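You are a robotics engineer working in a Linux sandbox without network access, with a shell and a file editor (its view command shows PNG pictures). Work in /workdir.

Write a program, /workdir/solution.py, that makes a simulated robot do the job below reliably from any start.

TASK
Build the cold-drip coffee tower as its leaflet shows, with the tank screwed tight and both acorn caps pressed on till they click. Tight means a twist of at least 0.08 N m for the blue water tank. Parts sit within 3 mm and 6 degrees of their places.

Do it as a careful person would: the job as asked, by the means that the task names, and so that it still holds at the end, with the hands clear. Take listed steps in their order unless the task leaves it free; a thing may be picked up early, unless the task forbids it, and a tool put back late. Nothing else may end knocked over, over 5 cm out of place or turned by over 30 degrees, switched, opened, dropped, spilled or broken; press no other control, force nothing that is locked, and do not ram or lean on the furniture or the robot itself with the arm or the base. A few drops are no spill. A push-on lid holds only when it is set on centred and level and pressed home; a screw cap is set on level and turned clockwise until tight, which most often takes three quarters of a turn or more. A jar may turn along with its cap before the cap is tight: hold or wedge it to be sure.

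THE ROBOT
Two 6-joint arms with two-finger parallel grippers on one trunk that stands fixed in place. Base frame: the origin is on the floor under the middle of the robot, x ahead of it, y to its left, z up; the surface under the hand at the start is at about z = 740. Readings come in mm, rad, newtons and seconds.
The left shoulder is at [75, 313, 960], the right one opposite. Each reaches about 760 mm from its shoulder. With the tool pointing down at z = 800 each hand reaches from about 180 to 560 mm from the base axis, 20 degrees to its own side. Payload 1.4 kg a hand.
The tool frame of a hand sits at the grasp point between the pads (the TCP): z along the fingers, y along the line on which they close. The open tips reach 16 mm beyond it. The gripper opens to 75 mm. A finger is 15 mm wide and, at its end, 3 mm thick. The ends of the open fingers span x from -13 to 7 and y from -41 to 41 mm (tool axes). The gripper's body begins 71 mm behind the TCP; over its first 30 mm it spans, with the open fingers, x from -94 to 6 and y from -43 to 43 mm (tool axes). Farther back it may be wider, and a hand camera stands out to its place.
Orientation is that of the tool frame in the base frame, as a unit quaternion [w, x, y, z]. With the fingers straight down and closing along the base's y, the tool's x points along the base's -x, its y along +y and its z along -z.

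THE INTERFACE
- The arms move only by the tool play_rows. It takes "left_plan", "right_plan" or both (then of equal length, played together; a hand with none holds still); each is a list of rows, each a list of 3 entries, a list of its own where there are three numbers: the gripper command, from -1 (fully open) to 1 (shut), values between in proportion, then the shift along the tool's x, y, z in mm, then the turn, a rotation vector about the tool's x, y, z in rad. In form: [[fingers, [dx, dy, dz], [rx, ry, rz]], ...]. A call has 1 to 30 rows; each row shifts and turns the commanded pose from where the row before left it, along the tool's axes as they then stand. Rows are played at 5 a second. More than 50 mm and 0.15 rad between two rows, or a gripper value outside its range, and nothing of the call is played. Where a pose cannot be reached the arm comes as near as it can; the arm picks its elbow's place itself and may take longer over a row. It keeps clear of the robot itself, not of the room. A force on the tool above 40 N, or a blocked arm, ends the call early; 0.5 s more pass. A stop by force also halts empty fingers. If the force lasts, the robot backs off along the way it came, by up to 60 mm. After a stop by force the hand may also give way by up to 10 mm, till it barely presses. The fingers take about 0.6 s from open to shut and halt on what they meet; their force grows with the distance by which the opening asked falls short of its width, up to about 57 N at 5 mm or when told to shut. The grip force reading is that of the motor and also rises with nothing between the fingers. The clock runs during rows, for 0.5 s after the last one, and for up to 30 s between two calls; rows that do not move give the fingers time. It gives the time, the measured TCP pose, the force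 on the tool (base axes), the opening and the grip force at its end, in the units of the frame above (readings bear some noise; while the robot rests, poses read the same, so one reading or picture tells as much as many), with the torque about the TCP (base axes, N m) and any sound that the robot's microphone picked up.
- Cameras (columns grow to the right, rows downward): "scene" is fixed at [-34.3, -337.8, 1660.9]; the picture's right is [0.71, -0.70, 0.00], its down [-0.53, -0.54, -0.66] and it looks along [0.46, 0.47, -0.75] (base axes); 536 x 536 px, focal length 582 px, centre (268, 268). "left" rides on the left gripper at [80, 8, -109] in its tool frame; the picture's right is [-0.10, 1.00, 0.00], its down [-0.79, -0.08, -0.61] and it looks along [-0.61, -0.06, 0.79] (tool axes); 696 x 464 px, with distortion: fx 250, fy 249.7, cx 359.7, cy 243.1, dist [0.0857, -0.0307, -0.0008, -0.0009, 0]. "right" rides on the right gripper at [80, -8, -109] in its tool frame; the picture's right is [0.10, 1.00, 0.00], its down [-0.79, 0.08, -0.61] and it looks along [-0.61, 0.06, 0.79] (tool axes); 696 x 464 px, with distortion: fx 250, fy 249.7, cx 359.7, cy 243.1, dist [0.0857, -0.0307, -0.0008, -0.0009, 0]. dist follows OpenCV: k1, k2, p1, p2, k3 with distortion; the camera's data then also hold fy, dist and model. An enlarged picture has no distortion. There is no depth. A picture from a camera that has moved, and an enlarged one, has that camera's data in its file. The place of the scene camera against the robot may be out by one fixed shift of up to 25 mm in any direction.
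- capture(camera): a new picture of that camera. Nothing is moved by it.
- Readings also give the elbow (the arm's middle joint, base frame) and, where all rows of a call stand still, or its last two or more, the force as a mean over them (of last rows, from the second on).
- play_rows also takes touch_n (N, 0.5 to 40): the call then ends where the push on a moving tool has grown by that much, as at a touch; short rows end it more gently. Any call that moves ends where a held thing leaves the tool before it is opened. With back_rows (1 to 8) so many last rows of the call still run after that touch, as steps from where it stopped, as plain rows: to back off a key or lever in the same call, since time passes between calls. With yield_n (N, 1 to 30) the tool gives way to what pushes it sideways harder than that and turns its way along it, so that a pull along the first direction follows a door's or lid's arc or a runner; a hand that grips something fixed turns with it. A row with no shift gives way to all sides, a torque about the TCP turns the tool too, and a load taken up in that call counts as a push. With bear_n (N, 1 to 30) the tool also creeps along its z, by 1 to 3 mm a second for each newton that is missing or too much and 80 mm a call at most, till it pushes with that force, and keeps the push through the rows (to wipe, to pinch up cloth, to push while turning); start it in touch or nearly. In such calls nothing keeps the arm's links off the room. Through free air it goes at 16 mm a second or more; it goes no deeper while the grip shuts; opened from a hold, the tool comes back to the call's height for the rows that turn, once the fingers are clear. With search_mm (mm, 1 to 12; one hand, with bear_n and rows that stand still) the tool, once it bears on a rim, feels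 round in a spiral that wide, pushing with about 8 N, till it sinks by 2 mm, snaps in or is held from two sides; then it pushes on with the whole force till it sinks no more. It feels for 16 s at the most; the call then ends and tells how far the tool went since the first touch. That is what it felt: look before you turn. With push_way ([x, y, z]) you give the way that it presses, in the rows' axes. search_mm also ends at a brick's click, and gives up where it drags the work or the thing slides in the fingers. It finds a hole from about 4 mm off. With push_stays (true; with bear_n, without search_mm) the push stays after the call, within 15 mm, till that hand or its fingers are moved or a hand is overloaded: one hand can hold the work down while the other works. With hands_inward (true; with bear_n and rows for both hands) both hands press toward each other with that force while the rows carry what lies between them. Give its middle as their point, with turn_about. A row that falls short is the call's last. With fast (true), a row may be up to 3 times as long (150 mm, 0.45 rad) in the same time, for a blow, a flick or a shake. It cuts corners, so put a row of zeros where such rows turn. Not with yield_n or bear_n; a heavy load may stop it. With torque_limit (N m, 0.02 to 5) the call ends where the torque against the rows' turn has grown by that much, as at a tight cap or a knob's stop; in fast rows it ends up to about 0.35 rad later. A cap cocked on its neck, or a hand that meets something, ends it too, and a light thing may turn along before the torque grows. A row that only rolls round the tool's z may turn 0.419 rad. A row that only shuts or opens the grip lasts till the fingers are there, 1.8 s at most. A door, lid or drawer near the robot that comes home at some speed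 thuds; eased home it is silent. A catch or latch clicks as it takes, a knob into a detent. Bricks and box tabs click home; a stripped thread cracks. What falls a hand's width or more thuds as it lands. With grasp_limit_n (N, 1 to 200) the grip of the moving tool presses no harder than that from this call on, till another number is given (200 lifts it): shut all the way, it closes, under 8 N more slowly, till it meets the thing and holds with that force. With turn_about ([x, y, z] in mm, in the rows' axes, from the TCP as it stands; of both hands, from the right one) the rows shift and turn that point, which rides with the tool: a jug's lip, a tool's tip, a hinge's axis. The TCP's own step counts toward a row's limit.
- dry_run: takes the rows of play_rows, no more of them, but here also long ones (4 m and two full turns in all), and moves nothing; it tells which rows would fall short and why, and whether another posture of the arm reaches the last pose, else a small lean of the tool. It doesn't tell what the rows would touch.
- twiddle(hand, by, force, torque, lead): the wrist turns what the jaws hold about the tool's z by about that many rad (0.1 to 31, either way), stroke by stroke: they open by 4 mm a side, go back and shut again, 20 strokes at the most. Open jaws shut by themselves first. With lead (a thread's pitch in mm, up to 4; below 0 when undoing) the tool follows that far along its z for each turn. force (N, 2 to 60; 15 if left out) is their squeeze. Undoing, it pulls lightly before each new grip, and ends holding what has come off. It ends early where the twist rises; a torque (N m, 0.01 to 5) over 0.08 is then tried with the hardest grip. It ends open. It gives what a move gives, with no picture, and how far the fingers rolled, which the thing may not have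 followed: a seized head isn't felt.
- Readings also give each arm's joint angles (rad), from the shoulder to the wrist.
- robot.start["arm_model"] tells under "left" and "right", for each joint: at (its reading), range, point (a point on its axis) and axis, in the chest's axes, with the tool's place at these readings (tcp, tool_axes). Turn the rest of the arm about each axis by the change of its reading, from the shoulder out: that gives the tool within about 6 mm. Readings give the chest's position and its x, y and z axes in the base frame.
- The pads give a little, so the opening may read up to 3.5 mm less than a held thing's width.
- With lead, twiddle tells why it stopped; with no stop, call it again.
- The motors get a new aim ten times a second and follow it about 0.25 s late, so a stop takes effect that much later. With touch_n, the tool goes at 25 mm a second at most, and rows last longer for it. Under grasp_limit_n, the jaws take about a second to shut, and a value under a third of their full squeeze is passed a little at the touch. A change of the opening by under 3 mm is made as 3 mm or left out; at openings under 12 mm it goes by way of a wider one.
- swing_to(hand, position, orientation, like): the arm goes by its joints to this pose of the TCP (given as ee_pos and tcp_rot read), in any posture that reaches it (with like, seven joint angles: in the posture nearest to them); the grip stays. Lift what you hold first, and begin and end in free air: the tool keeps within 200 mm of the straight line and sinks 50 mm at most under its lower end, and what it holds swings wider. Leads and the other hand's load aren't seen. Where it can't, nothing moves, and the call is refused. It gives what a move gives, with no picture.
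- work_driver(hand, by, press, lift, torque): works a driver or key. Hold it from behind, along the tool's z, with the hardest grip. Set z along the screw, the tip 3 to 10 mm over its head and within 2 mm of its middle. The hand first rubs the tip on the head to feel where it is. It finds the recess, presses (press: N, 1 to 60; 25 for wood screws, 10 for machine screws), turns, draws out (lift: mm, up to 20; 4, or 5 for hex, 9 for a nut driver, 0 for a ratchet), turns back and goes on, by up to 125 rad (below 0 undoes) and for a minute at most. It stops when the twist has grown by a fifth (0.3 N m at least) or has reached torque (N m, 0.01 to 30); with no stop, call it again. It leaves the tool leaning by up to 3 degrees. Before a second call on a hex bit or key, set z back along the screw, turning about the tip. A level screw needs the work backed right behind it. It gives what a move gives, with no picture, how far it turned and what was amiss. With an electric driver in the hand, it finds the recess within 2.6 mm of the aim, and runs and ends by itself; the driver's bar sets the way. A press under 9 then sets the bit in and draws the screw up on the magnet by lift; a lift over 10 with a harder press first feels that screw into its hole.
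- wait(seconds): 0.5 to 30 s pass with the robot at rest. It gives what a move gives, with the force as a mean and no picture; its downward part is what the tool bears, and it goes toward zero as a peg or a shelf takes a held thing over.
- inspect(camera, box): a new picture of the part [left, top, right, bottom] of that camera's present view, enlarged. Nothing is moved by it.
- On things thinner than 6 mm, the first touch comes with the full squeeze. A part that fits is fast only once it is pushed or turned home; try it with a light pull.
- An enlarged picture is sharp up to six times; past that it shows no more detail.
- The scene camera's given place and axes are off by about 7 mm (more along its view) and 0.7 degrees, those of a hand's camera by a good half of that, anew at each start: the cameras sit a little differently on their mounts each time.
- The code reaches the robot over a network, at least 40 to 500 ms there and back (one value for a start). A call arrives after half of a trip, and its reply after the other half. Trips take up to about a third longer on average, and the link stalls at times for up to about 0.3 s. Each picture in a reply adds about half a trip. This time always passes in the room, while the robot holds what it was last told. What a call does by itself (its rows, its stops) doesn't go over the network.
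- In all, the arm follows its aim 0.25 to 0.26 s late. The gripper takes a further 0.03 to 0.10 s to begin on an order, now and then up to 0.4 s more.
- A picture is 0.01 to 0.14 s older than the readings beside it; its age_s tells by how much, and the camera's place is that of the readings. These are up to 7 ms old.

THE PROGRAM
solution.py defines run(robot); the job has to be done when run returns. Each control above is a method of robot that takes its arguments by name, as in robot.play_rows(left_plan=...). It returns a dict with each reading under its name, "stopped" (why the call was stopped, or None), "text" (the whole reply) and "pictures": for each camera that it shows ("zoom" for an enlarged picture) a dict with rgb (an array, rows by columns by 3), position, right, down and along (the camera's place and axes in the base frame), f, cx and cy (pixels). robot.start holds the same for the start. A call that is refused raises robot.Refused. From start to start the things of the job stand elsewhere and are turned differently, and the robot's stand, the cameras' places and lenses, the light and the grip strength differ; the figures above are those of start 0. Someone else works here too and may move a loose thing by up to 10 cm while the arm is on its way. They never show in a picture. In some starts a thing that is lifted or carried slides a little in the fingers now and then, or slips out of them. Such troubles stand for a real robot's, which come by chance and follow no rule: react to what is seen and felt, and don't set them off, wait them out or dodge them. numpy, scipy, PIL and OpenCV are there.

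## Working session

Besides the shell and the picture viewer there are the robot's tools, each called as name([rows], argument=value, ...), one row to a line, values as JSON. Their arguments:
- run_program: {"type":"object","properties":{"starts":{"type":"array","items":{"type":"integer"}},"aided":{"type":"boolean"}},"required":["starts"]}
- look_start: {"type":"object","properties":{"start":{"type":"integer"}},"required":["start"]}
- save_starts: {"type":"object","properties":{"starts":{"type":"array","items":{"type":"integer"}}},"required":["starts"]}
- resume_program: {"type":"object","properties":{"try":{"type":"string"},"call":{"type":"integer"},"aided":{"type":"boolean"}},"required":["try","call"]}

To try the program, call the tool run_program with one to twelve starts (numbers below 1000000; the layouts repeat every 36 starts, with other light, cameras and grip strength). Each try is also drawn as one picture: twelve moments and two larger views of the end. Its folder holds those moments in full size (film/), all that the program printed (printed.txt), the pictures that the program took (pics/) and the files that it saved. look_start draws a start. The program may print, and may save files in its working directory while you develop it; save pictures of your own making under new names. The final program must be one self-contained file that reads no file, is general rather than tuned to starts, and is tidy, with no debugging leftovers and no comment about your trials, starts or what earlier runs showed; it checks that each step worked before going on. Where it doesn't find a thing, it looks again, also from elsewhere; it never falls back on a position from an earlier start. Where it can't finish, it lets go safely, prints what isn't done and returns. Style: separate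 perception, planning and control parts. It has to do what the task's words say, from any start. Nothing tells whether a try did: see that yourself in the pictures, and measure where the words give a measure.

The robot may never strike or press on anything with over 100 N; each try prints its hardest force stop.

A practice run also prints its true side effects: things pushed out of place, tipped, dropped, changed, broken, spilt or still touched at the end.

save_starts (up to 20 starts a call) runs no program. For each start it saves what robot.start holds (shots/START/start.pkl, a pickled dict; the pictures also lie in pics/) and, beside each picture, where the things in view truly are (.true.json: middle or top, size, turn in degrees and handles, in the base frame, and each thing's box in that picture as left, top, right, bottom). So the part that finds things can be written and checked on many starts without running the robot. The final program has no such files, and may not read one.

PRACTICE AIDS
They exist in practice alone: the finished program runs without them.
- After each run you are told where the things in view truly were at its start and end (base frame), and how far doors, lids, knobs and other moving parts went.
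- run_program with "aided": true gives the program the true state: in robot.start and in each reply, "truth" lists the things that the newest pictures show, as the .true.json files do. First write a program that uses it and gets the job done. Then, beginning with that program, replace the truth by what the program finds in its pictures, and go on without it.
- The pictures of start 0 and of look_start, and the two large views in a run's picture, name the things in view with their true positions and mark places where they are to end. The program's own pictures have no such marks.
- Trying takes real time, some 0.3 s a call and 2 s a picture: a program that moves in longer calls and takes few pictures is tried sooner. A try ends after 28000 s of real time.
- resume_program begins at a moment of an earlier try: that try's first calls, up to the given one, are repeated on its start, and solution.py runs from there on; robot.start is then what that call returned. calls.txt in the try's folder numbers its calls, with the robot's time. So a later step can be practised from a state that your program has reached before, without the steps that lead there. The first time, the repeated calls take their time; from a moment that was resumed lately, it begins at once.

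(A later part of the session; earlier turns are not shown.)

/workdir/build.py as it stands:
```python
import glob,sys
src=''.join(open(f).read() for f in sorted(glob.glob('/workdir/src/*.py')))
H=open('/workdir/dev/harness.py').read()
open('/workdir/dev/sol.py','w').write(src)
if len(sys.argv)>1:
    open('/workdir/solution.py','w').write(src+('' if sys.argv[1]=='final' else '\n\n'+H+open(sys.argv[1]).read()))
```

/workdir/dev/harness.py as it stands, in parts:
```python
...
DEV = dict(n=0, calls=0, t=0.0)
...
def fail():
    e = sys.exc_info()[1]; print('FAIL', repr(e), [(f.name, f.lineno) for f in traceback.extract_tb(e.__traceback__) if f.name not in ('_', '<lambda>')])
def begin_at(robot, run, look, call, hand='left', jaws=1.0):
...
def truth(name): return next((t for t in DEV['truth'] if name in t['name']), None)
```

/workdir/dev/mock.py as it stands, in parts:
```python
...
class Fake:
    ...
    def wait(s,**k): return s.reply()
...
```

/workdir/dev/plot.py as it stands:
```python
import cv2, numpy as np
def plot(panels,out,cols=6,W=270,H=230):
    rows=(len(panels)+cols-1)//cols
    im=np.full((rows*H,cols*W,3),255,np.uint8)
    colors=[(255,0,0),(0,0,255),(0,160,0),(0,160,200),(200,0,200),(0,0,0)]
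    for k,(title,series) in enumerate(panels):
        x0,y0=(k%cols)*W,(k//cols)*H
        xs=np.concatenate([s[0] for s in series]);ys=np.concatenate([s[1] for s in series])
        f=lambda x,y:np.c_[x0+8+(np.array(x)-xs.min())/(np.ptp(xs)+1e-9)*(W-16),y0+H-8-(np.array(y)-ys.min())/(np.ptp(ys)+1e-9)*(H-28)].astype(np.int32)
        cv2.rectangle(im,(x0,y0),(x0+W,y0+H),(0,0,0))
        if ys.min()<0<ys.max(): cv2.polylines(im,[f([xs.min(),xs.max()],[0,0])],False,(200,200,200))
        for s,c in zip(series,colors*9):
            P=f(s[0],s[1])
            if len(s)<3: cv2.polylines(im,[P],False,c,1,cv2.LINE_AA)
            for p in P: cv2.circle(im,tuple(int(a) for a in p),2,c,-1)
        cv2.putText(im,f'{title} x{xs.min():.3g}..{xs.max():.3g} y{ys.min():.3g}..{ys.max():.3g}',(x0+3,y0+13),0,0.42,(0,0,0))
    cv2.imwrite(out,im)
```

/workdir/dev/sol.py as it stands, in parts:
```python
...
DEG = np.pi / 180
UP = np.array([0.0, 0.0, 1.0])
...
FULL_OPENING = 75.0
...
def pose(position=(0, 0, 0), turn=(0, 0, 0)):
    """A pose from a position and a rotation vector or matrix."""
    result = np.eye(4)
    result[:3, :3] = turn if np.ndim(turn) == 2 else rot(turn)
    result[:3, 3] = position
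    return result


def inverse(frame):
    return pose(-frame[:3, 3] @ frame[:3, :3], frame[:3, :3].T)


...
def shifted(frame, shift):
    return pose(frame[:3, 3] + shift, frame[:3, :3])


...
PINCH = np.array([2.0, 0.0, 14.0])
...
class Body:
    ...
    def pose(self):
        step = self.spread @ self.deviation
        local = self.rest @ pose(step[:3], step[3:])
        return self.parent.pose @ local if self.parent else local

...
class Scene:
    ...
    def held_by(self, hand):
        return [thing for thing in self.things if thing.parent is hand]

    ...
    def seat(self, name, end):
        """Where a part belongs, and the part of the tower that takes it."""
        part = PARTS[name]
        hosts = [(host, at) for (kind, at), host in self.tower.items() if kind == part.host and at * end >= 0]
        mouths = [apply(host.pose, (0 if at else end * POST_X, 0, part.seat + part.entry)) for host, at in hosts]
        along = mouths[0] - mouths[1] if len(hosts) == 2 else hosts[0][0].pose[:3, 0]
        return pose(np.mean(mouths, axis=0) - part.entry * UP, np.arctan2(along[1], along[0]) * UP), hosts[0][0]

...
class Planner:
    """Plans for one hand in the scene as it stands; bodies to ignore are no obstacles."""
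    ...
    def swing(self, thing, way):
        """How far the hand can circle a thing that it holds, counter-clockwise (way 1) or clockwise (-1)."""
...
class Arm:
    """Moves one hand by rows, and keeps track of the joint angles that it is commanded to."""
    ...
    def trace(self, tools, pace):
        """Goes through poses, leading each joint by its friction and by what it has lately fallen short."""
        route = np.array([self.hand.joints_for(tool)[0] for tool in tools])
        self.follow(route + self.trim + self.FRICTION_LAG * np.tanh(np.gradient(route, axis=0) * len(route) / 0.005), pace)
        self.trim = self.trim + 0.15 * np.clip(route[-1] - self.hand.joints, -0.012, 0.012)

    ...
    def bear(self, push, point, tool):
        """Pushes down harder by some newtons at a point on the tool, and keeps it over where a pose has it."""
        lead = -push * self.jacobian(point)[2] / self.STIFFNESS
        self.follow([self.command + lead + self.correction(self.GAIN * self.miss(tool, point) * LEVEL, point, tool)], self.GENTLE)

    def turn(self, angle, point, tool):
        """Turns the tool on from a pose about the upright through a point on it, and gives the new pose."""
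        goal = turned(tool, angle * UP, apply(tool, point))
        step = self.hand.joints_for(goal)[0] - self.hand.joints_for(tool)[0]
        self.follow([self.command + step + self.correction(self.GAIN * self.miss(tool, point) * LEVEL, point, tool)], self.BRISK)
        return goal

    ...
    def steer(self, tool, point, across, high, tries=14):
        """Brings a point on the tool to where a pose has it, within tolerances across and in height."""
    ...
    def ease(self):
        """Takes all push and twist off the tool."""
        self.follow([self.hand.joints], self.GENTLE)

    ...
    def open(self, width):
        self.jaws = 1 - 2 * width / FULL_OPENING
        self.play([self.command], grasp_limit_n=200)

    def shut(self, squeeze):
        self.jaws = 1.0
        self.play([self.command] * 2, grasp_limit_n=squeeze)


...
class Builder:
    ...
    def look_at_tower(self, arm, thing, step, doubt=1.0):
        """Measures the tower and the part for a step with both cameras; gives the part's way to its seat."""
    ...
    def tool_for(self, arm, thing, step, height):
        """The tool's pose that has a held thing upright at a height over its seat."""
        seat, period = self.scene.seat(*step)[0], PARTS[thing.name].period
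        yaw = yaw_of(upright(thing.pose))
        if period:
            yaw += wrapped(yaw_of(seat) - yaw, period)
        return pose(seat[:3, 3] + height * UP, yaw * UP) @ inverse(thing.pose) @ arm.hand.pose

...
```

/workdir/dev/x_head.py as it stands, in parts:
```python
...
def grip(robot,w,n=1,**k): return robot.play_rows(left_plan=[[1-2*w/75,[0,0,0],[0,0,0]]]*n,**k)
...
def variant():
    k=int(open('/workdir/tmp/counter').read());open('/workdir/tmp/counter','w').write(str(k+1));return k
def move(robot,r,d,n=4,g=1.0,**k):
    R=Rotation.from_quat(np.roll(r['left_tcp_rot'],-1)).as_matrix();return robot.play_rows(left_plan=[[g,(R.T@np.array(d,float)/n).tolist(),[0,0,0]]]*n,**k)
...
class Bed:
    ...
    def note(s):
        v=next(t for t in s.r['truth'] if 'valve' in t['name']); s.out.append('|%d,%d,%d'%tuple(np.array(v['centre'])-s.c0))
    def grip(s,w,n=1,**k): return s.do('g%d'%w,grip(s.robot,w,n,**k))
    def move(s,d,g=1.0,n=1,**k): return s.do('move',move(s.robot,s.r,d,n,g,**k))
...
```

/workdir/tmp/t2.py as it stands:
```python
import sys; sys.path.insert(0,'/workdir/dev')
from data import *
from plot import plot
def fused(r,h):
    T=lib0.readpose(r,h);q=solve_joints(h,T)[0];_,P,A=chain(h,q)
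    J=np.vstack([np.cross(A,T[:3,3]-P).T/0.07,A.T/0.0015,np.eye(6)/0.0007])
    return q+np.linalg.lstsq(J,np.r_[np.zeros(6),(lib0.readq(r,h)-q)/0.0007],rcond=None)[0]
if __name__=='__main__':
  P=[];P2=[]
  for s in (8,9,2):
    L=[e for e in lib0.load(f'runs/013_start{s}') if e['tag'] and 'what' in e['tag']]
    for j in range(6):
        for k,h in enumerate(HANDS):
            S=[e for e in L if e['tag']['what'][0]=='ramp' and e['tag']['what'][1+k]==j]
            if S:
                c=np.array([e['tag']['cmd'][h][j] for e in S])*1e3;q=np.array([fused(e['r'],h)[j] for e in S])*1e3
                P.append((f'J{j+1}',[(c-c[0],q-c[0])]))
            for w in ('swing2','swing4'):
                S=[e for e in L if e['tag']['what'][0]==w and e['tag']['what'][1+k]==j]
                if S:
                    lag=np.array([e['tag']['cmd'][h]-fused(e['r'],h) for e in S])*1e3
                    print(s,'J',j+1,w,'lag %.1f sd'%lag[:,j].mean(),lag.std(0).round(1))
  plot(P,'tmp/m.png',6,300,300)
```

```bash
cd /workdir && cat src/50_planning.py src/44_scene.py
```

```text
# ======================================================================================
# Planning: grips, postures and paths that keep clear of the scene
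# ======================================================================================

STANDOFF, LIFT, HOVER = 55.0, 50.0, 22.0
JAW_GAP = 7.0


def backed_off(tool, distance=STANDOFF):
    return tool @ pose((0, 0, -distance))


def open_width(thing):
    return min(PARTS[thing.name].width + 2 * JAW_GAP, FULL_OPENING)


def tip_height(name, grip):
    """How high over a part's foot the fingertips end with a grip on it."""
    return min(apply(grip, FINGERS[side][0].skin + (0, side * PARTS[name].width / 2, 0))[:, 2].min() for side in FINGERS)


def drop_height(name, grip):
    """How far above its seat a part has to be let go because the fingers can't follow it."""
    return max(PARTS[name].rim + 1 - tip_height(name, grip), 0.0)


class Station(NamedTuple):
    """A place at which a thing is taken or let go."""
    frame: np.ndarray
    rise: float  # how far the thing goes straight up from there
    period: float = 0.0  # the thing may be turned there by multiples of this; 0 if any turn will do
    in_tower: bool = False


class Planner:
    """Plans for one hand in the scene as it stands; bodies to ignore are no obstacles."""
    LEAST_ROOM = 0.05
    WIDE_BERTH, ARM_MARGIN = 25.0, 35.0
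    RAISED = np.array([-0.1, 1.35, 0.9])

    def __init__(self, scene, hand, ignore=()):
        self.scene, self.hand = scene, hand
        self.load = [apply(inverse(hand.pose) @ thing.pose, thing.shape.skin)
                     for thing in scene.held_by(hand) if thing not in ignore]
        self.obstacles = scene.fixtures + [(thing.shape, thing.pose) for thing in scene.things
                                           if thing.parent is not hand and thing not in ignore]
        other = scene.hands[OTHER[hand.name]]
        if other not in ignore:
            self.avoid(other)

    def avoid(self, hand, margin=ARM_MARGIN):
        self.obstacles += [(Padded(shape, margin), frame) for shape, frame in hand.solids()]

    def skin(self, joints, opening=None):
        """Points all over the arm and its load."""
        hand = self.hand.at(joints, opening)
        return np.vstack([apply(frame, shape.skin) for shape, frame in hand.solids()]
                         + [apply(hand.pose, points) for points in self.load])

    def gaps(self, points, extra=()):
        """How far each point is from the nearest obstacle, up to a wide berth."""
        gaps = np.full(len(points), self.WIDE_BERTH)
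        low, high = points.min(axis=0), points.max(axis=0)
        for shape, frame in [*self.obstacles, *extra]:
            centre = apply(frame, (shape.low + shape.high) / 2)
            half = np.abs(frame[:3, :3]) @ (shape.high - shape.low) / 2 + self.WIDE_BERTH
            if np.all(centre + half > low) and np.all(centre - half < high):
                near = np.nonzero(np.all(np.abs(points - centre) < half, axis=1))[0]
                gaps[near] = np.minimum(gaps[near], shape.distance(apply(inverse(frame), points[near])))
        return gaps

    def is_roomy(self, joints):
        return self.gaps(self.skin(joints)).min() >= self.WIDE_BERTH

    def strain(self, tools):
        """What it costs the arm to take all these poses; infinite if it can't."""
        joints, rooms = zip(*map(self.hand.joints_for, tools))
        if min(rooms) < self.LEAST_ROOM:
            return np.inf
        return 60 * max(0.22 - min(rooms), 0) ** 2 + 0.6 * (joints[0][4] - np.pi / 2) ** 2 + 0.25 * joints[0][5] ** 2

    def crowding(self, tool, opening, extra):
        """What it costs that the open hand comes near other things on its way to a pose; infinite if it touches."""
        cost = 0.0
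        for distance in (0, STANDOFF / 2, STANDOFF):
            points = self.skin(self.hand.joints_for(backed_off(tool, distance))[0], opening)
            wanted = np.clip(0.13 * (norm(points - apply(tool, PINCH)) - opening / 2), 1.5, 20)
            share = np.min(self.gaps(points, extra) / wanted)
            if share < 0.3:
                return np.inf
            cost = max(cost, 8 * max(1 - share, 0) ** 2)
        return cost

    def best_turn(self, thing, grip, station):
        """The cost and the tool's pose for the turn of a thing at a station that suits a grip best."""
        top = station.frame[:3, 3] + station.rise * UP
        frame = shifted(station.frame, station.in_tower * (drop_height(thing.name, grip) + 1) * UP)
        extra = [] if thing.parent is self.hand else [(thing.shape, frame)]
        turns = np.arange(0, 6.28, station.period or 12 * DEG)
        tools = np.array([frame @ pose(turn=angle * UP) @ grip for angle in turns])
        tools = tools[solve_joints(self.hand.name, tools)[1] > -0.15]
        strains = [self.strain([tool, shifted(tool, top - frame[:3, 3]), backed_off(tool)]) for tool in tools]
        best = (np.inf, None)
        for index in np.argsort(strains):
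            if strains[index] < best[0]:
                cost = strains[index] + self.crowding(tools[index], open_width(thing), extra)
                best = min(best, (cost, tools[index]), key=lambda option: option[0])
        return best

    def best_grip(self, thing, destination=None):
        """The tool's pose for taking a thing so that it can be brought to a station; None if there is none."""
        best = (np.inf, None)
        for cost, grip in sorted(grips_for(thing.name), key=lambda option: option[0]):
            if cost < best[0]:
                taking, tool = self.best_turn(thing, grip, Station(thing.pose, LIFT, PARTS[thing.name].period))
                cost += taking
                if destination and cost < best[0]:
                    cost += self.best_turn(thing, grip, destination)[0]
                best = min(best, (cost, tool), key=lambda option: option[0])
        return best[1]

    def free_spots(self, thing):
        """Stations on the table with room around them for a thing, the roomiest and nearest to the left arm first."""
        spots = np.array(list(itertools.product(range(360, 600, 20), range(-140, 640, 20), [TABLE_Z + 8.0])))
        room = np.min([shape.distance(apply(inverse(frame), spots)) for shape, frame in self.obstacles[1:]], axis=0)
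        room -= thing.shape.radius
        merits = np.minimum(room, 40) - 0.1 * norm(spots - SHOULDER["left"]) - 0.1 * norm(spots - thing.position)
        return [Station(pose(spots[index] - 8 * UP), LIFT) for index in np.argsort(-merits) if room[index] > 12]

    def hook(self, shelf, pull):
        """The pose in which the shut fingertips reach into a shelf's middle hole to draw it along; None if there is none."""
        best = (np.inf, None)
        for tilt, swing in itertools.product(np.arange(20, 56, 5) * DEG, np.arange(-30, 31, 10) * DEG):
            tool = tool_pose(shelf.position + 3 * UP, tilt, bearing(self.hand.name, shelf.position) + swing) @ pose((-5, 0, -16))
            cost = self.strain([tool, shifted(tool, 30 * UP), shifted(tool, pull)]) + tilt ** 2
            if cost < best[0]:
                cost += sum(self.crowding(shifted(tool, share * pull), 0, []) for share in (0, 0.5, 1))
                best = min(best, (cost, tool), key=lambda option: option[0])
        return best[1]

    def swing(self, thing, way):
        """How far the hand can circle a thing that it holds, counter-clockwise (way 1) or clockwise (-1)."""
        angle = 0.0
        while abs(angle) < 100 * DEG:
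            tool = turned(self.hand.pose, (angle + way * 5 * DEG) * UP, thing.position)
            if self.strain([tool, backed_off(tool, 30)]) > 2 or self.crowding(tool, open_width(thing), []) > 1:
                break
            angle += way * 5 * DEG
        return angle

    def path(self, goal):
        """The shortest of some ways by raised postures to the goal's joints that keeps its distance."""
        ends = (self.hand.joints, goal)
        tips = [forward(self.hand.name, joints)[:3, 3] for joints in ends]
        slack = [self.gaps(self.skin(joints)).min() for joints in ends]

        @functools.cache
        def margin(first, last):
            least = np.inf
            for joints in np.linspace(first, last, int(travel(np.subtract(last, first)) / 25) + 2):
                tip = forward(self.hand.name, joints)[:3, 3]
                wanted = min(self.WIDE_BERTH, *(0.7 * gap - 1 + 0.15 * norm(tip - end) for gap, end in zip(slack, tips)))
                least = min(least, self.gaps(self.skin(joints)).min() - wanted)
                if least < -10:
                    break
            return least

        def detours(joints):
            raised = np.r_[joints[0], self.RAISED, joints[4:]]
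            return ([joints + share * (raised - joints) for share in (0, 0.25, 0.55, 1)]
                    + [joints - [0, angle, 0, 0, 0, 0] for angle in (0.1, 0.22, 0.4)])

        routes = [[ends[0], first, last, goal] for first, last in itertools.product(*map(detours, ends))]
        best = (-10.0, None)
        for route in sorted(routes, key=lambda route: sum(map(travel, np.diff(route, axis=0)))):
            least = min(margin(tuple(first), tuple(last)) for first, last in zip(route, route[1:]))
            best = max(best, (least, route[1:]), key=lambda option: option[0])
            if least >= 0:
                break
        return best[1]

    def watch_post(self, points, screens, other_eye):
        """The joints from which this hand's camera best sees the points, across the sight of another eye."""
        centre, options = points.mean(axis=0), []
        for swing, dip, distance in itertools.product(np.arange(-60, 61, 15) * DEG, np.array([15, 28, 40]) * DEG, (270, 340, 430)):
            heading = bearing(self.hand.name, centre) + swing
            eye = centre - distance * tool_pose(centre, np.pi / 2 - dip, heading)[:3, 2]
            tool = tool_pose(eye, 57 * DEG - dip, heading) @ pose(-self.hand.mount[:3, 3])
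            alike = unit(eye - centre) @ unit(other_eye - centre)
            cost = self.strain([tool]) + 3 * alike ** 2 + distance / 300 - dip
            if np.isfinite(cost):
                options.append((cost + 4 * hidden(points, eye, screens).mean(), self.hand.joints_for(tool)[0]))
        options.sort(key=lambda option: option[0])
        return next((joints for _, joints in options if self.is_roomy(joints)), None)


def grips_for(name):
    """Ways to hold a part: what each costs, and the tool's pose in the part's frame.

    The jaws close level, but a board may also be pinched by two opposite edges, with the hand leaning across it.
    """
    part, board = PARTS[name], isinstance(SHAPES[name], Plate)
    tilts = np.arange(-45, 46, 15) if board else np.arange(10, 81, 5)
    leans = np.array([0, -7, 7, -13, 13] if board else [0]) * DEG
    headings = np.arange(0, part.period, 15 * DEG) if part.period and not board else [0.0]
    for tilt, lean, heading, (rank, tips) in itertools.product(tilts * DEG, leans, headings, enumerate(part.tips)):
        grip = pose(turn=(lean, 0, 0)) @ tool_pose((0, 0, 0), tilt, heading) @ pose(-PINCH)
        lowest = min(apply(grip, FINGERS[side][0].skin + (0, side * part.width / 2, 0))[:, 2].min() for side in FINGERS)
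        if bool(lean) == (tips < -3):
            yield 1.5 * tilt ** 2 + 3 * abs(lean) + 0.3 * rank, shifted(grip, (tips - lowest) * UP)


class Setback(Exception):
    """A step didn't come out as planned."""


class Lost(Setback):
    """A thing isn't where it was taken to be."""

    def __init__(self, thing):
        super().__init__(f"the {thing.name} isn't where it should be")
        self.thing = thing


class Scene:
    """What is known of the table: the things of the kit, the tower so far and the fixed surroundings."""
    # For each thing that can be found by itself: its foot's height over the table, and the support that proves it.
    FINDABLE = {"base": (0, 0.5), "round-hole shelf": (12, 0.55), "square-hole shelf": (12, 0.6), "rack": (0, 0.55),
                "block": (0, 0.45), "cork pad": (12, 0.33), "carafe": (0, 0.35), "funnel": (0, 0.45), "collar": (0, 0.45),
                "cup": (0, 0.32), "filter": (0, 0.35), "dish": (0, 0.4), "valve": (9, 0.4), "tank": (30, 0.35),
                "lid": (0, 0.45), "acorn cap": (0, 0.42)}
    WALL_Y = 700.0

    def __init__(self, hands):
        self.hands, self.things, self.tower, self.tray = hands, [], {}, None
        self.fixtures = [(cuboid((200, 1200), (-900, 900), (600, TABLE_Z), 500), np.eye(4)),
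                         (cuboid((-500, 1200), (self.WALL_Y, 900), (0, 2000), 500), np.eye(4))]

    def named(self, name):
        return [thing for thing in self.things if thing.name == name]

    def loose(self, name):
        return [thing for thing in self.named(name) if thing not in self.tower.values()]

    def held_by(self, hand):
        return [thing for thing in self.things if thing.parent is hand]

    def screens(self):
        """All that a camera can't see through."""
        solids = [(thing.shape, thing.pose) for thing in self.things if not thing.shape.clear]
        return solids + [solid for hand in self.hands.values() for solid in hand.solids()]

    def stand(self, thing, frame, doubt=2.0):
        """Notes that a thing stands upright at a pose, with a doubt (mm, degrees) as to where on the table."""
        thing.settle(upright(frame), (doubt, doubt, 0.5, 0, 0, doubt * isinstance(thing.shape, Plate)))
        if thing not in self.things:
            self.things.append(thing)

    def forget(self, thing):
        self.things = [other for other in self.things if other is not thing]
        self.tower = {step: part for step, part in self.tower.items() if part is not thing}

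    def seat(self, name, end):
        """Where a part belongs, and the part of the tower that takes it."""
        part = PARTS[name]
        hosts = [(host, at) for (kind, at), host in self.tower.items() if kind == part.host and at * end >= 0]
        mouths = [apply(host.pose, (0 if at else end * POST_X, 0, part.seat + part.entry)) for host, at in hosts]
        along = mouths[0] - mouths[1] if len(hosts) == 2 else hosts[0][0].pose[:3, 0]
        return pose(np.mean(mouths, axis=0) - part.entry * UP, np.arctan2(along[1], along[0]) * UP), hosts[0][0]

    def straighten(self):
        """Expects the tower to stand plumb where its base was last seen, with each part within the play of its seat."""
        for step, thing in self.tower.items():
            if thing.name == "base":
                self.stand(thing, shifted(thing.pose, (TABLE_Z - thing.position[2]) * UP))
            else:
                (seat, host), part = self.seat(*step), PARTS[thing.name]
                height = np.clip(thing.position[2] - seat[2, 3], 0, part.proud)
                spread = (PLAY, PLAY, 1.0 if part.proud else 0.4, 0.5, 0.5, 0.7 * bool(part.period))
                thing.settle(shifted(seat, height * UP), spread, host)

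    def place_camera(self, view):
        """Finds the play of a view's arm from the known things in it."""
        screens = [(thing.shape, thing.pose) for thing in self.things if not thing.shape.clear]
        Fit([view.hand]).add([view], self.things, screens + view.hand.solids(), search=True)

    def examine(self, views, name, frame, doubt):
        """Fits an upright thing near a pose to the views; gives its support and its pose."""
        body = Body(name, SHAPES[name])
        body.settle(frame, (doubt, doubt, 0.5, 0, 0, 2 * isinstance(body.shape, Plate)))
        others = [thing for thing in self.things if thing.name != name or norm(thing.position - body.position) > 10]
        screens = [(thing.shape, thing.pose) for thing in [body, *others] if not thing.shape.clear]
        fit = Fit([body])
        for view in views:
            fit.add([view], [body], view.hand.solids() + screens)
        fit.refine((4, 3, 2))
        support = fit.support(body)
        body.deviation[2] = 0
        return support, body.pose

    def sightings(self, finder, name):
        """The poses in which the finder's views show a thing of a kind, the surest first."""
        foot, proof = self.FINDABLE[name]
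        frames = finder.propose(SHAPES[name], TABLE_Z + foot, 8 if name == "acorn cap" else 3)
        found = sorted((self.examine(finder.views, name, frame, 3) for frame in frames), key=lambda option: -option[0])
        return [frame for support, frame in found if support > proof]

    def posts_in_rack(self, views, name):
        """The poses of the racked posts of a kind; two of a kind share an end, the one that the views bear out."""
        options = [(0, [])]
        for rack, way in itertools.product(self.named("rack"), (1, -1)):
            posts = [(kind, *self.examine(views, kind, rack.pose @ pose((way * along, 0, foot)), 1.5))
                     for kind, along, foot in RACKED]
            options.append((sum(support for _, support, _ in posts),
                            [frame for kind, support, frame in posts if kind == name and support > 0.4]))
        return max(options, key=lambda option: option[0])[1]

    def missing(self):
        return [name for name in [*self.FINDABLE, *POSTS] if len(self.named(name)) < 1 + (name in PAIRED)]

    def take_stock(self, views):
        """Looks in the views for all that is missing of the kit."""
        finder = Finder(views, (250, -340), (850, 730))
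        for name in self.missing():
            for frame in self.posts_in_rack(views, name) if name in POSTS else self.sightings(finder, name):
                if name in self.missing() and all(norm(frame[:3, 3] - thing.position) > 10 for thing in self.things):
                    self.stand(Body(name, SHAPES[name]), frame)

    def add_holders(self):
        """Adds what the cork and the shelves lie on, and turns the valve's hidden square as its block is turned."""
        cork, lower, upper, valve, block = (self.named(name)[0] for name in (
            "cork pad", "round-hole shelf", "square-hole shelf", "valve", "block"))
        self.tray = pose([*(lower.position + upper.position)[:2] / 2, TABLE_Z], lower.pose[:3, :3])
        self.fixtures += [(piece, self.tray) for piece in TRAY] + [(CORK_STAND, pose([*cork.position[:2], TABLE_Z]))]
        self.stand(valve, pose(valve.position, block.pose[:3, :3]))

    def begin_tower(self):
        """Makes the base the tower's first part, with its end 1 to the left."""
        base = self.tower["base", 0] = self.named("base")[0]
        self.stand(base, pose(base.position, yaw_of(base.pose) % np.pi * UP))

    def add_leaflet(self, spots):
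        """Adds the leaflet as a slab: the leaning plane that holds the most spots of texture behind the kit."""
        spots = spots[np.all((spots > (600, -60, TABLE_Z + 30)) & (spots < (1050, self.WALL_Y - 40, 1050)), axis=1)]
        triples = spots[np.random.default_rng(0).integers(len(spots), size=(500, 3))]
        normals = unit(np.cross(triples[:, 1] - triples[:, 0], triples[:, 2] - triples[:, 0]))
        on_plane = np.abs(np.einsum("nmi,ni->nm", spots - triples[:, :1], normals)) < 5
        spots = spots[on_plane[np.argmax(on_plane.sum(axis=1) * (np.abs(normals[:, 0]) > 0.6))]]
        normal = np.linalg.svd(spots - spots.mean(axis=0), full_matrices=False)[2][2]
        normal *= np.sign(normal[0])
        level = unit(np.cross(UP, normal))
        frame = pose(spots.mean(axis=0), np.c_[normal, level, np.cross(normal, level)])
        low, high = np.percentile(apply(inverse(frame), spots), (0.5, 99.5), axis=0)
        self.fixtures.append((cuboid((0, 60), (low[1] - 40, high[1] + 40), (-300, high[2] + 60), 500), frame))


class Eyes:
    """Takes pictures with the hand cameras and brings the scene into line with them."""

    def __init__(self, robot, scene):
        self.robot, self.scene = robot, scene

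    def view(self, hand, box):
        return View(self.robot.inspect(camera=hand.name, box=box)["pictures"]["zoom"], hand)

    def close_up(self, hand, points):
        """An enlarged view that takes in the points."""
        lens = self.robot.start["pictures"][hand.name]
        size = np.array(lens["rgb"].shape[1::-1])
        local = apply(inverse(hand.pose @ hand.mount), points)
        pixels = local[:, :2] / np.maximum(local[:, 2:], 20) * lens["f"] + (lens["cx"], lens["cy"])
        margin = 22 * lens["f"] / np.median(norm(local))
        half = size / 2 * np.clip(np.max((np.ptp(pixels, axis=0) + 2 * margin) / size), 1 / 5.5, 1)
        centre = np.clip((pixels.min(axis=0) + pixels.max(axis=0)) / 2, half, size - half)
        return self.view(hand, np.rint([*(centre - half), *(centre + half)]).astype(int).tolist())

    def look(self, hands, points, groups):
        """Fits groups of bodies to close-ups of the points, beginning with the camera that gives the better fit."""
        views = [self.close_up(hand, points) for hand in hands]
        fit = Fit(list(dict.fromkeys([*hands, *(link for group in groups for body in group for link in body.lineage())])))
        before, results = fit.state(), []
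        for order in itertools.permutations(views[::-1]):
            fit.restore(before)
            fit.seek(order, groups, self.scene.screens)
            supports = [fit.support(*group, view=view) for group in groups for view in views]
            results.append((sum(supports), fit.state()))
            if min(supports) > 0.7:
                break
        fit.restore(max(results, key=lambda result: result[0])[1])
        return fit
```

```bash
cd /workdir && for s in 0 3 4 6 11 18 7 13 14 17; do echo "start $s"; awk '/STEP \(.tank/,/STEP \(.lid/' runs/023_start$s/out.txt | grep -E "look.*off seat" | sed -E 's/.*off seat \[ *([-0-9.]+) +([-0-9.]+) +([-0-9.]+) *\] tilt ([0-9.]+).*/\3\/\4/' | head -24 | tr '\n' ' '; echo; done; cat dev/t2.py; cat dev/t3.py | head -60
```

```text
start 0
34./0.2 15.6/0.7 6.3/0.5 5.7/0.1 5.3/0.1 4.9/0.1 4.4/0.2 4.1/0.1 3.6/0.1 3.2/0.1 2.8/0.1 2.4/0.1 1.9/0.1 1.5/0.2 1.5/0.2 1.4/0.3 1.4/0.2 1.4/0.3 1.4/0.3 1.5/0.3 
start 3
35.8/0.3 17.5/0.4 10.2/0.8 6./0.2 5.9/0.2 5.6/0.2 5.3/0.0 4.8/0.2 4.4/0.2 4./0.2 3.5/0.3 3.1/0.2 2.8/0.1 2.4/0.1 2./0.1 1.6/0.2 1.5/0.1 1.6/0.1 1.7/0.1 1.7/0.2 1.5/0.1 
start 4
36.6/0.6 15.8/0.5 9.8/0.8 6.2/1.2 5.8/0.1 5.5/0.2 5.1/0.1 4.8/0.2 4.4/0.1 4.3/0.6 3.9/0.7 3.1/0.2 2.7/0.2 2.5/0.2 2./0.7 1.8/0.5 1.6/0.4 
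start 6
37.1/0.7 16./0.6 10.4/0.8 6.1/0.5 5.9/0.2 5.9/0.6 5.6/0.6 5.2/0.6 4.9/0.6 4.5/0.6 4.1/0.6 3.3/0.1 2.9/0.1 2.6/0.1 2.6/0.5 2.1/0.2 2./0.5 1.6/0.3 1.6/0.4 1.6/0.3 1.7/0.3 1.7/0.3 
start 11
38.1/0.2 14.6/0.6 10.9/0.7 6.1/1.5 6./0.1 5.8/0.1 5.4/0.2 5.2/0.1 4.8/0.1 4.5/0.2 4.3/0.1 4./0.2 3.6/0.1 3.2/0.1 2.9/0.1 2.7/0.2 2.3/0.1 2./0.1 1.7/0.1 1.6/0.2 1.5/0.3 1.6/0.4 1.5/0.4 1.6/0.4 
start 18
36./0.4 16.6/0.9 6./0.7 5.9/0.2 5.6/0.1 5.3/0.2 4.9/0.2 4.5/0.2 4.1/0.2 3.7/0.2 3.3/0.2 3./0.2 2.7/0.2 2.2/0.1 1.8/0.1 1.5/0.2 1.6/0.2 1.5/0.1 1.6/0.1 1.6/0.1 1.5/0.2 
start 7
25.2/1.3 15.2/0.4 12.2/0.5 6./1.2 5.8/0.2 5.4/0.2 5.2/1.4 
start 13
32.7/0.6 16.7/0.1 6.1/0.3 5.9/0.1 5.6/0.2 5.2/0.2 6.1/1.5 
start 14
37.3/0.5 14.7/0.8 12.3/0.8 6./0.8 6./0.1 
start 17
32.1/0.6 15.7/0.6 6.3/0.8 4.6/0.7 
def run(robot):
    B = begin_at(robot, '023_start17', 126, 808); arm = B.arms['left']; step = DEV['step'] = ('tank', 0); tank = B.scene.tower[step]
    try:
        planner = Planner(B.scene, arm.hand, [tank])
        first, last = planner.swing(tank, 1), planner.swing(tank, -1)
        middle = shifted(B.tool_for(arm, tank, step, 0), -B.scene.seat(*step)[0][:3, 3]); foot = inverse(middle)[:3, 3]
        where = tank.position; tool = pose(where) @ middle; arm.bear(3, foot, tool)
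        for _ in range(2): tool = arm.turn(last / 2, foot, tool)
        for stroke in range(9):
            arm.ease(); s = truth('square'); arm.shut(1)
            arm.open(FULL_OPENING); t = truth('square')
            print('OPEN', stroke, DEV['calls'], s and s['centre'], t['centre'], arm.heard)
            if t['tilt'] > 3 or arm.heard: return
            B.look_at_tower(arm, tank, step); where = tank.position
            arm.trace([pose(where, swing * UP) @ middle for swing in np.linspace(last, first, 20)], Arm.BRISK)
            arm.steer(pose(where, first * UP) @ middle, PINCH, 1.2, 2.0)
            arm.shut(12)
            if arm.heard: return
            tool = pose(where, first * UP) @ middle; arm.bear(3, foot, tool)
            for _ in range(6): tool = arm.turn((last - first) / 6, foot, tool)
    except Exception: fail()
import numpy as np
def show(r,label,*names):
    print(label,'t%.1f'%r['time_s'],*r['left_ee_pos'],'w',r['left_width'],'g',r['left_grip_force'],r.get('heard',''),r['stopped'] or '',' '.join('%s:%d,%d,%d/%d/%d'%(t['name'][:5],*t['centre'],t['yaw'],t['tilt']) for t in r['truth'] if any(n in t['name'] for n in names)))
def grip(robot,w,n=1,**k): return robot.play_rows(left_plan=[[1-2*w/75,[0,0,0],[0,0,0]]]*n,**k)
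from scipy.spatial.transform import Rotation
def variant():
    k=int(open('/workdir/tmp/counter').read());open('/workdir/tmp/counter','w').write(str(k+1));return k
def move(robot,r,d,n=4,g=1.0,**k):
    R=Rotation.from_quat(np.roll(r['left_tcp_rot'],-1)).as_matrix();return robot.play_rows(left_plan=[[g,(R.T@np.array(d,float)/n).tolist(),[0,0,0]]]*n,**k)
def jolt(a,b):
    A,B=a['truth'],b['truth']
    return max(abs((p['yaw']-q['yaw']+180)%360-180) for p,q in zip(A,B)), max(np.linalg.norm(np.subtract(p['centre'],q['centre'])) for p,q in zip(A,B))
def shelf(r): return next(t for t in r['truth'] if 'square' in t['name'])
class Boom(Exception): pass
class Bed:
    def __init__(s,robot): s.robot=robot; s.r=robot.start; s.out=[]; s.c0=np.array([*s.r['truth'][0]['centre'][:2],948])
    def do(s,label,b):
        a=s.r; j=jolt(a,b); s.r=b
        if j[0]>5 or j[1]>6: s.out.append('%s:%d/%d'%(label,*j))
        if j[1]>14 or b.get('heard') or b['stopped']:
            print(*s.out); show(a,'before','square','valve'); show(b,label,'square','valve'); print(a['left_wrist_force'],a['left_moment']); raise Boom
        return b
    def note(s):
        v=next(t for t in s.r['truth'] if 'valve' in t['name']); s.out.append('|%d,%d,%d'%tuple(np.array(v['centre'])-s.c0))
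    def grip(s,w,n=1,**k): return s.do('g%d'%w,grip(s.robot,w,n,**k))
    def move(s,d,g=1.0,n=1,**k): return s.do('move',move(s.robot,s.r,d,n,g,**k))
def run(robot):
    grip(robot,0,2,grasp_limit_n=1); robot.start.update(grip(robot,75))
    B = begin_at(robot, '023_start17', 126, 808, jaws=-1.0); arm = B.arms['right']; step = DEV['step'] = ('tank', 0); tank = B.scene.tower[step]
    try:
        top = B.scene.tower['square-hole shelf', 0]; planner = Planner(B.scene, arm.hand, [B.hands['left']]); planner.avoid(B.hands['left'], 5); opts = []
        for x, y, sw, tilt, roll in itertools.product((-42, -36, -30), (-14, 14), (-20, -10, 0, 10), (90,), (-90, 90)):
            p = apply(top.pose, (x, y, 5)); tool = tool_pose(p, tilt * DEG, bearing('right', p) + sw * DEG, roll * DEG) @ pose(-PINCH)
            c = planner.strain([tool, backed_off(tool)])
            if np.isfinite(c): opts.append((c + planner.crowding(tool, 22, []), (x, y, sw, roll), tool))
        opts.sort(key=lambda o: o[0]); print([(round(o[0], 1), o[1]) for o in opts[:5]]); tool = opts[0][2]
        if not np.isfinite(opts[0][0]): return
        arm.jaws = 1 - 2 * 22 / 75; B.travel(arm, arm.hand.joints_for(backed_off(tool))[0]); B.look_at_tower(B.arms['left'], tank, step)
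        arm.steer(backed_off(tool, 25), PINCH, 2, 1); arm.steer(tool, PINCH, 2, 1); arm.shut(20)
        robot.start.update(robot.wait(seconds=0.5)); b = Bed(robot); rng = np.random.default_rng(0)
        for i in range(40):
            a=rng.uniform(-1.5,1.5)+np.pi*i; d=np.array([7*np.cos(a),7*np.sin(a),rng.uniform(-8,2)]); b.out.append('\n'*(i%16==0))
            b.grip(0,2,grasp_limit_n=12); b.move(d); b.move(-0.3*d); b.note(); b.grip(75); b.move(-0.7*d,-1.0)
        print(*b.out)
    except Exception: fail()
```

```bash
cd /workdir && cat src/10_geometry.py | sed -n 60,163p; ls runs | tail -50 | tr '\n' ' '; df -h . | tail -1
```

```text
    return np.asarray(points) @ frame[:3, :3].T + frame[:3, 3]


def shifted(frame, shift):
    return pose(frame[:3, 3] + shift, frame[:3, :3])


def turned(frame, turn, centre):
    """The frame turned by a rotation vector about a point, both in base axes."""
    return pose(centre, turn) @ shifted(frame, -np.asarray(centre))


def blend(first, last, share):
    step = inverse(first) @ last
    return first @ pose(step[:3, 3] * share, rotvec(step) * share)


def norm(vectors):
    return np.sqrt(np.sum(np.square(vectors), axis=-1))


def unit(vectors):
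    return vectors / (norm(vectors)[..., None] + 1e-12)


def wrapped(angle, period=2 * np.pi):
    return (angle + period / 2) % period - period / 2


def yaw_of(frame):
    return np.arctan2(frame[1, 0], frame[0, 0])


def tilt_of(frame):
    return np.arccos(np.clip(frame[2, 2], -1, 1))


def upright(frame):
    """The frame set upright by the shortest turn."""
    return turned(frame, unit(np.cross(frame[:3, 2], UP)) * tilt_of(frame), frame[:3, 3])


def adjoint(frame):
    """Maps a small shift and turn in the frame's own axes to a twist about the base origin."""
    result = np.zeros((6, 6))
    result[:3, :3] = result[3:, 3:] = frame[:3, :3]
    result[:3, 3:] = np.cross(frame[:3, 3], frame[:3, :3].T).T
    return result


def tool_pose(position, tilt, heading, roll=0.0):
    """The tool leaning by tilt from straight down toward heading; at no roll the jaws are level."""
    return pose(position, rot(heading * UP) @ rot([0, np.pi - tilt, 0]) @ rot(roll * UP))


def bearing(hand, point):
    return np.arctan2(point[1] - SHOULDER[hand][1], point[0] - SHOULDER[hand][0])


def chain(hand, joints):
    """The tool's pose, and a point and the axis of each of the six joints."""
    side = SIDE[hand]
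    plane = rot(-side * joints[0] * UP)
    upper, fore, wrist = (plane @ rot([0, pitch, 0]) for pitch in np.cumsum(joints[1:4]) - np.pi / 2)
    links = [SHOULDER[hand], plane[:, 0] * SHOULDER_OUT, upper[:, 0] * UPPER_ARM,
             fore @ [FOREARM, 0, FOREARM_RISE], wrist[:, 0] * WRIST_LINK, np.zeros(3)]
    points = np.cumsum(links, axis=0)
    tool = wrist @ rot(side * (joints[4] - np.pi / 2) * UP) @ rot([-side * joints[5], 0, 0]) @ TOOL_AXES
    axes = np.array([-side * UP, plane[:, 1], plane[:, 1], plane[:, 1], side * wrist[:, 2], -side * tool[:, 2]])
    return pose(points[5] + tool @ WRIST_TO_TCP, tool), points, axes


def forward(hand, joints):
    return chain(hand, joints)[0]


def solve_joints(hand, tools):
    """Joint angles for one tool pose or a stack of them, and how far (rad) they stay from any limit."""
    side = SIDE[hand]
    axes = tools[..., :3, :3]
    x, y, z = np.moveaxis(tools[..., :3, 3] - axes @ WRIST_TO_TCP - SHOULDER[hand], -1, 0)
    yaw = np.arctan2(y, x)
    axes = axes @ TOOL_AXES.T
    cos, sin = np.cos(yaw)[..., None], np.sin(yaw)[..., None]
    ahead = cos * axes[..., 0, :] + sin * axes[..., 1, :]
    across = cos * axes[..., 1, :] - sin * axes[..., 0, :]
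    pitch = np.arctan2(-axes[..., 2, 0], ahead[..., 0]) + np.pi / 2
    out = np.hypot(x, y) - SHOULDER_OUT - WRIST_LINK * np.sin(pitch)
    high = z - WRIST_LINK * np.cos(pitch)
    fore = np.hypot(FOREARM, FOREARM_RISE)
    stretch = (out ** 2 + high ** 2 - UPPER_ARM ** 2 - fore ** 2) / (2 * UPPER_ARM * fore)
    bend = np.arccos(np.clip(stretch, -1, 1))
    shoulder = np.arctan2(out, high) - np.arctan2(fore * np.sin(bend), UPPER_ARM + fore * np.cos(bend))
    elbow = bend + np.arctan2(FOREARM_RISE, FOREARM)
    joints = np.stack([-side * yaw, shoulder, elbow, pitch - shoulder - elbow,
                       np.pi / 2 + side * np.arcsin(np.clip(across[..., 0], -1, 1)),
                       side * np.arctan2(across[..., 2], across[..., 1])], axis=-1)
    room = np.minimum(joints - JOINT_LOW, JOINT_HIGH - joints).min(axis=-1)
    return joints, np.minimum(room, np.where(stretch < 1, bend / 4, 1 - stretch))


def travel(step):
    """About how far (mm) a change of the joint angles moves the hand's fastest point."""
    return norm(step * np.array([500, 450, 350, 250, 220, 200]))
014_start2 014_start8 014_start9 015_start10 015_start4 016_start0 016_start11 016_start13 016_start14 016_start17 016_start18 016_start3 016_start4 016_start6 016_start7 017_start13 018_start13 019_start13 020_start13 021_start13 022_start13 023_start0 023_start11 023_start13 023_start14 023_start17 023_start18 023_start3 023_start4 023_start6 023_start7 024_start13 025_start17 026_start17 027_start17 028_start17 029_start17 030_start17 031_start17 032_start17 033_start17 034_start17 035_start17 036_start11 037_start17 038_start17 039_start17 040_start17 041_start17 042_start17 /dev/vda        252G  5.8G   76G   8% /
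```

```bash
cd /workdir && sed -n '1,/def move(s,d/p' dev/x_head.py > dev/x_bed.py && cat > dev/t4_tail.py <<'EOF'
BED = ('023_start11', None, 779)
def run(robot):
    B = begin_at(robot, *BED); arm = B.arms['left']; step = DEV['step'] = ('tank', 0); tank = B.scene.tower.get(step) or B.scene.held_by(arm.hand)[0]; B.scene.tower[step] = tank
    rng = np.random.default_rng(variant())
    try:
        planner = Planner(B.scene, arm.hand, [tank])
        first, last = planner.swing(tank, 1), planner.swing(tank, -1); print('swing', first / DEG, last / DEG)
        first = min(first, last + 45 * DEG)
        middle = shifted(B.tool_for(arm, tank, step, 0), -B.scene.seat(*step)[0][:3, 3]); foot = inverse(middle)[:3, 3]
        for stroke in range(14):
            arm.ease(); arm.shut(1); arm.open(FULL_OPENING); t = truth('square')
            if t['tilt'] > 3 or arm.heard: print('boom at open'); return
            robot.start.update(robot.wait(seconds=0.5)); b = Bed(robot)
            for i in range(5):
                a=rng.uniform(-1.5,1.5)+np.pi*i; d=np.array([7*np.cos(a),7*np.sin(a),rng.uniform(-6,4)])
                b.grip(0,2,grasp_limit_n=12); b.move(d); b.move(-0.3*d); b.note(); b.grip(75); b.move(-0.7*d,-1.0)
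            print('STROKE', stroke, 'h %.1f' % -B.look_at_tower(arm, tank, step)[2], *b.out); where = tank.position
            arm.trace([pose(where, swing * UP) @ middle for swing in np.linspace(last if stroke else 0, first, 20)], Arm.BRISK)
            arm.steer(pose(where, first * UP) @ middle, PINCH, 1.2, 2.0)
            arm.shut(12)
            if arm.heard: print('boom at shut'); return
            tool = pose(where, first * UP) @ middle; arm.bear(3, foot, tool)
            for _ in range(3): tool = arm.turn((last - first) / 3, foot, tool)
    except Exception: fail()
EOF
awk '/STEP \(.tank/,/STEP \(.lid/' runs/023_start11/out.txt | grep -E "look" | cut -c1-40 | head -8
```

```text
  look 119 c744 t1096 cpu0.1 tank sup 0.
  look 120 c754 t1110 cpu0.1 tank sup 0.
  look 121 c758 t1118 cpu1.4 tank sup 0.
  look 122 c765 t1127 cpu1.5 tank sup 0.
  look 123 c769 t1132 cpu1.4 tank sup 0.
  look 124 c774 t1138 cpu1.5 tank sup 0.
  look 125 c782 t1153 cpu1.7 tank sup 0.
  look 126 c797 t1179 cpu1.7 tank sup 0.
```

```bash
cd /workdir && sed -i "s/'023_start11', None/'023_start11', 125/" dev/t4_tail.py && cat dev/x_bed.py dev/t4_tail.py > dev/t4.py && python3 build.py dev/t4.py && echo ok
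```

```text
ok
```

resume_program(try="023_start11", call=779, aided=true)

```text
start 11: the program ran to its end; ended at 1194 s after 31 calls; force stops 0; side effects: none; picture: runs/043_start11/film.png
truly, at the start (base frame, mm): tower base middle [489.0, 236.0, 753.0], turned -80.0 degrees; cork pad middle [335.0, 590.0, 756.0], turned -102.0 degrees; small carafe middle [411.0, 484.0, 770.0], turned -107.0 degrees; carafe funnel middle [447.0, 376.0, 750.0], turned -91.0 degrees; two-pin post middle [639.0, 146.0, 809.0], turned -93.0 degrees; two-pin post middle [636.0, 86.0, 809.0], turned -93.0 degrees; round-hole shelf middle [532.0, 468.0, 757.0], turned -100.0 degrees; brass collar middle [330.0, 331.0, 747.0], turned -103.0 degrees; amber brew cup middle [363.0, 213.0, 770.0], turned -105.0 degrees; stemmed filter middle [375.0, 134.0, 765.0], turned -86.0 degrees; drip dish middle [395.0, 37.0, 747.0], turned -99.0 degrees; socket post middle [633.0, 27.0, 798.0], turned -93.0 degrees; socket post middle [629.0, -33.0, 798.0], turned -93.0 degrees; square-hole shelf middle [624.0, 451.0, 757.0], turned -100.0 degrees; drip valve middle [487.0, 66.0, 772.0], turned -98.0 degrees; tank lid middle [421.0, -220.0, 752.0], turned -102.0 degrees
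truly, at the end (base frame, mm): tower base middle [489.0, 236.0, 753.0], turned -80.0 degrees; cork pad middle [488.0, 236.0, 754.0], turned -134.0 degrees; small carafe middle [489.0, 235.0, 789.0], turned -139.0 degrees; carafe funnel middle [489.0, 235.0, 821.0], turned -112.0 degrees; two-pin post middle [478.0, 299.0, 813.0], turned -85.0 degrees; two-pin post middle [501.0, 173.0, 813.0], turned -91.0 degrees; round-hole shelf middle [490.0, 235.0, 855.0], turned 100.0 degrees; brass collar middle [490.0, 235.0, 860.0], turned -131.0 degrees; amber brew cup middle [490.0, 235.0, 874.0], turned -118.0 degrees; drip dish middle [490.0, 235.0, 905.0], turned -71.0 degrees; socket post middle [479.0, 299.0, 912.0], turned -64.0 degrees; socket post middle [501.0, 172.0, 912.0], turned -77.0 degrees; square-hole shelf middle [490.0, 235.0, 951.0], turned -80.0 degrees; drip valve middle [491.0, 235.0, 948.0], turned -79.0 degrees; tank lid middle [421.0, -220.0, 752.0], turned -102.0 degrees; acorn cap middle [479.0, 299.0, 966.0], turned -53.0 degrees
```

```bash
cd /workdir && cat runs/043_start11/out.txt | cut -c1-250 | head -30
```

```text
swing 74.99999999999997 0.0
   shut left 55.4 tilt 23 head -49 hand moved [ 0.   0.   0.1  0.   0.  -0. ]
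FAIL KeyError('left') [('run', 2077), ('look_at_tower', 1687), ('look', 1168), ('close_up', 1157)]
```

```bash
cd /workdir && sed -i "s/def __init__(s,robot): s.robot=robot; s.r=robot.start;/def __init__(s,robot): s.robot=robot; s.r=robot.wait(seconds=0.5);/" dev/x_bed.py && sed -i "s/robot.start.update(robot.wait(seconds=0.5)); b = Bed/b = Bed/" dev/t4_tail.py && cat dev/x_bed.py dev/t4_tail.py > dev/t4.py && python3 build.py dev/t4.py && echo ok
```

```text
ok
```

resume_program(try="023_start11", call=779, aided=true)

```text
start 11: the program ran to its end; ended at 1784 s after 420 calls; force stops 0; side effects: none; picture: runs/044_start11/film.png
truly, at the start (base frame, mm): tower base middle [489.0, 236.0, 753.0], turned -80.0 degrees; cork pad middle [335.0, 590.0, 756.0], turned -102.0 degrees; small carafe middle [411.0, 484.0, 770.0], turned -107.0 degrees; carafe funnel middle [447.0, 376.0, 750.0], turned -91.0 degrees; two-pin post middle [639.0, 146.0, 809.0], turned -93.0 degrees; two-pin post middle [636.0, 86.0, 809.0], turned -93.0 degrees; round-hole shelf middle [532.0, 468.0, 757.0], turned -100.0 degrees; brass collar middle [330.0, 331.0, 747.0], turned -103.0 degrees; amber brew cup middle [363.0, 213.0, 770.0], turned -105.0 degrees; stemmed filter middle [375.0, 134.0, 765.0], turned -86.0 degrees; drip dish middle [395.0, 37.0, 747.0], turned -99.0 degrees; socket post middle [633.0, 27.0, 798.0], turned -93.0 degrees; socket post middle [629.0, -33.0, 798.0], turned -93.0 degrees; square-hole shelf middle [624.0, 451.0, 757.0], turned -100.0 degrees; drip valve middle [487.0, 66.0, 772.0], turned -98.0 degrees; tank lid middle [421.0, -220.0, 752.0], turned -102.0 degrees
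truly, at the end (base frame, mm): tower base middle [489.0, 236.0, 753.0], turned -80.0 degrees; cork pad middle [488.0, 236.0, 754.0], turned -134.0 degrees; small carafe middle [489.0, 235.0, 789.0], turned -139.0 degrees; carafe funnel middle [489.0, 235.0, 821.0], turned -112.0 degrees; two-pin post middle [478.0, 299.0, 813.0], turned -85.0 degrees; two-pin post middle [500.0, 172.0, 813.0], turned -90.0 degrees; round-hole shelf middle [489.0, 235.0, 855.0], turned 100.0 degrees; brass collar middle [489.0, 235.0, 860.0], turned -131.0 degrees; amber brew cup middle [489.0, 235.0, 874.0], turned -118.0 degrees; drip dish middle [489.0, 235.0, 905.0], turned -71.0 degrees; socket post middle [478.0, 299.0, 912.0], turned -54.0 degrees; socket post middle [501.0, 172.0, 912.0], turned -78.0 degrees; square-hole shelf middle [490.0, 236.0, 951.0], turned -80.0 degrees; drip valve middle [490.0, 236.0, 948.0], turned -83.0 degrees; tank lid middle [421.0, -220.0, 752.0], turned -102.0 degrees; acorn cap middle [478.0, 299.0, 966.0], turned -42.0 degrees
```

```bash
cd /workdir && grep -vE "^ +(shut|steer|look)" runs/044_start11/out.txt | cut -c1-200 | head -30
```

```text
swing 74.99999999999997 0.0
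STROKE 0 h 6.1 |2,-2,0 |0,-2,0 |2,-1,0 |-2,0,0 |3,-1,0
STROKE 1 h 5.8 |1,-1,0 |-4,-1,0 |2,-1,0 |-1,-2,0 |1,-1,0
STROKE 2 h 5.7 |2,-1,0 |-1,-2,0 |0,-1,4 |-5,-1,0 |-1,-1,0
STROKE 3 h 5.6 |1,-1,2 |-2,-1,0 |2,-1,0 |-5,0,0 g75:10/6 |2,-1,0
STROKE 4 h 5.5 |-1,2,0 |-1,-2,0 |1,0,0 |-3,-1,0 |0,-2,0
STROKE 5 h 5.2 |1,1,0 |0,-1,0 |2,-1,5 |-3,-1,0 |4,-1,0
STROKE 6 h 4.9 |1,-1,0 |-2,-1,0 |-1,-2,0 |-1,0,0 |2,-1,0
STROKE 7 h 4.7 |1,-1,0 |-2,-2,0 |2,-1,0 |1,-3,0 |1,2,2
STROKE 8 h 4.6 |0,-1,0 |-1,-2,0 |0,-1,0 |0,0,0 |2,-2,0
STROKE 9 h 4.4 |1,1,0 |0,-1,0 |4,-1,0 |0,-1,0 |1,-1,0
FAIL Setback("the tank isn't seen at the tower") [('run', 2077), ('look_at_tower', 1691)]
```

```bash
cd /workdir && tail -5 runs/044_start11/out.txt | cut -c1-260; ls runs/044_start11/L | tail -4
```

```text
   steer 2 True [0.8 0.3 0.3] rot [-0.2 -0.2 -0.1]
   shut left 55.6 tilt 24 head -2 hand moved [-0.   0.3 -0.1 -0.3 -0.1  0.1]
   shut left 55.7 tilt 23 head -48 hand moved [-0.1 -0.3  0.1  0.  -0.  -0. ]
  look 11 c132 t1746 cpu6.4 tank sup 0.32 moved [ 2.4 -0.3 -0.1  0.7  0.5 -0. ] tower 0 0 0 0 0 41 0 0 58 62 41 71 53 52 43 off seat [0.  0.1 4.6] tilt 0.8 hand 0.7 1.7
FAIL Setback("the tank isn't seen at the tower") [('run', 2077), ('look_at_tower', 1691)]
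010.views
011.jpg
011.pkl
011.views
```

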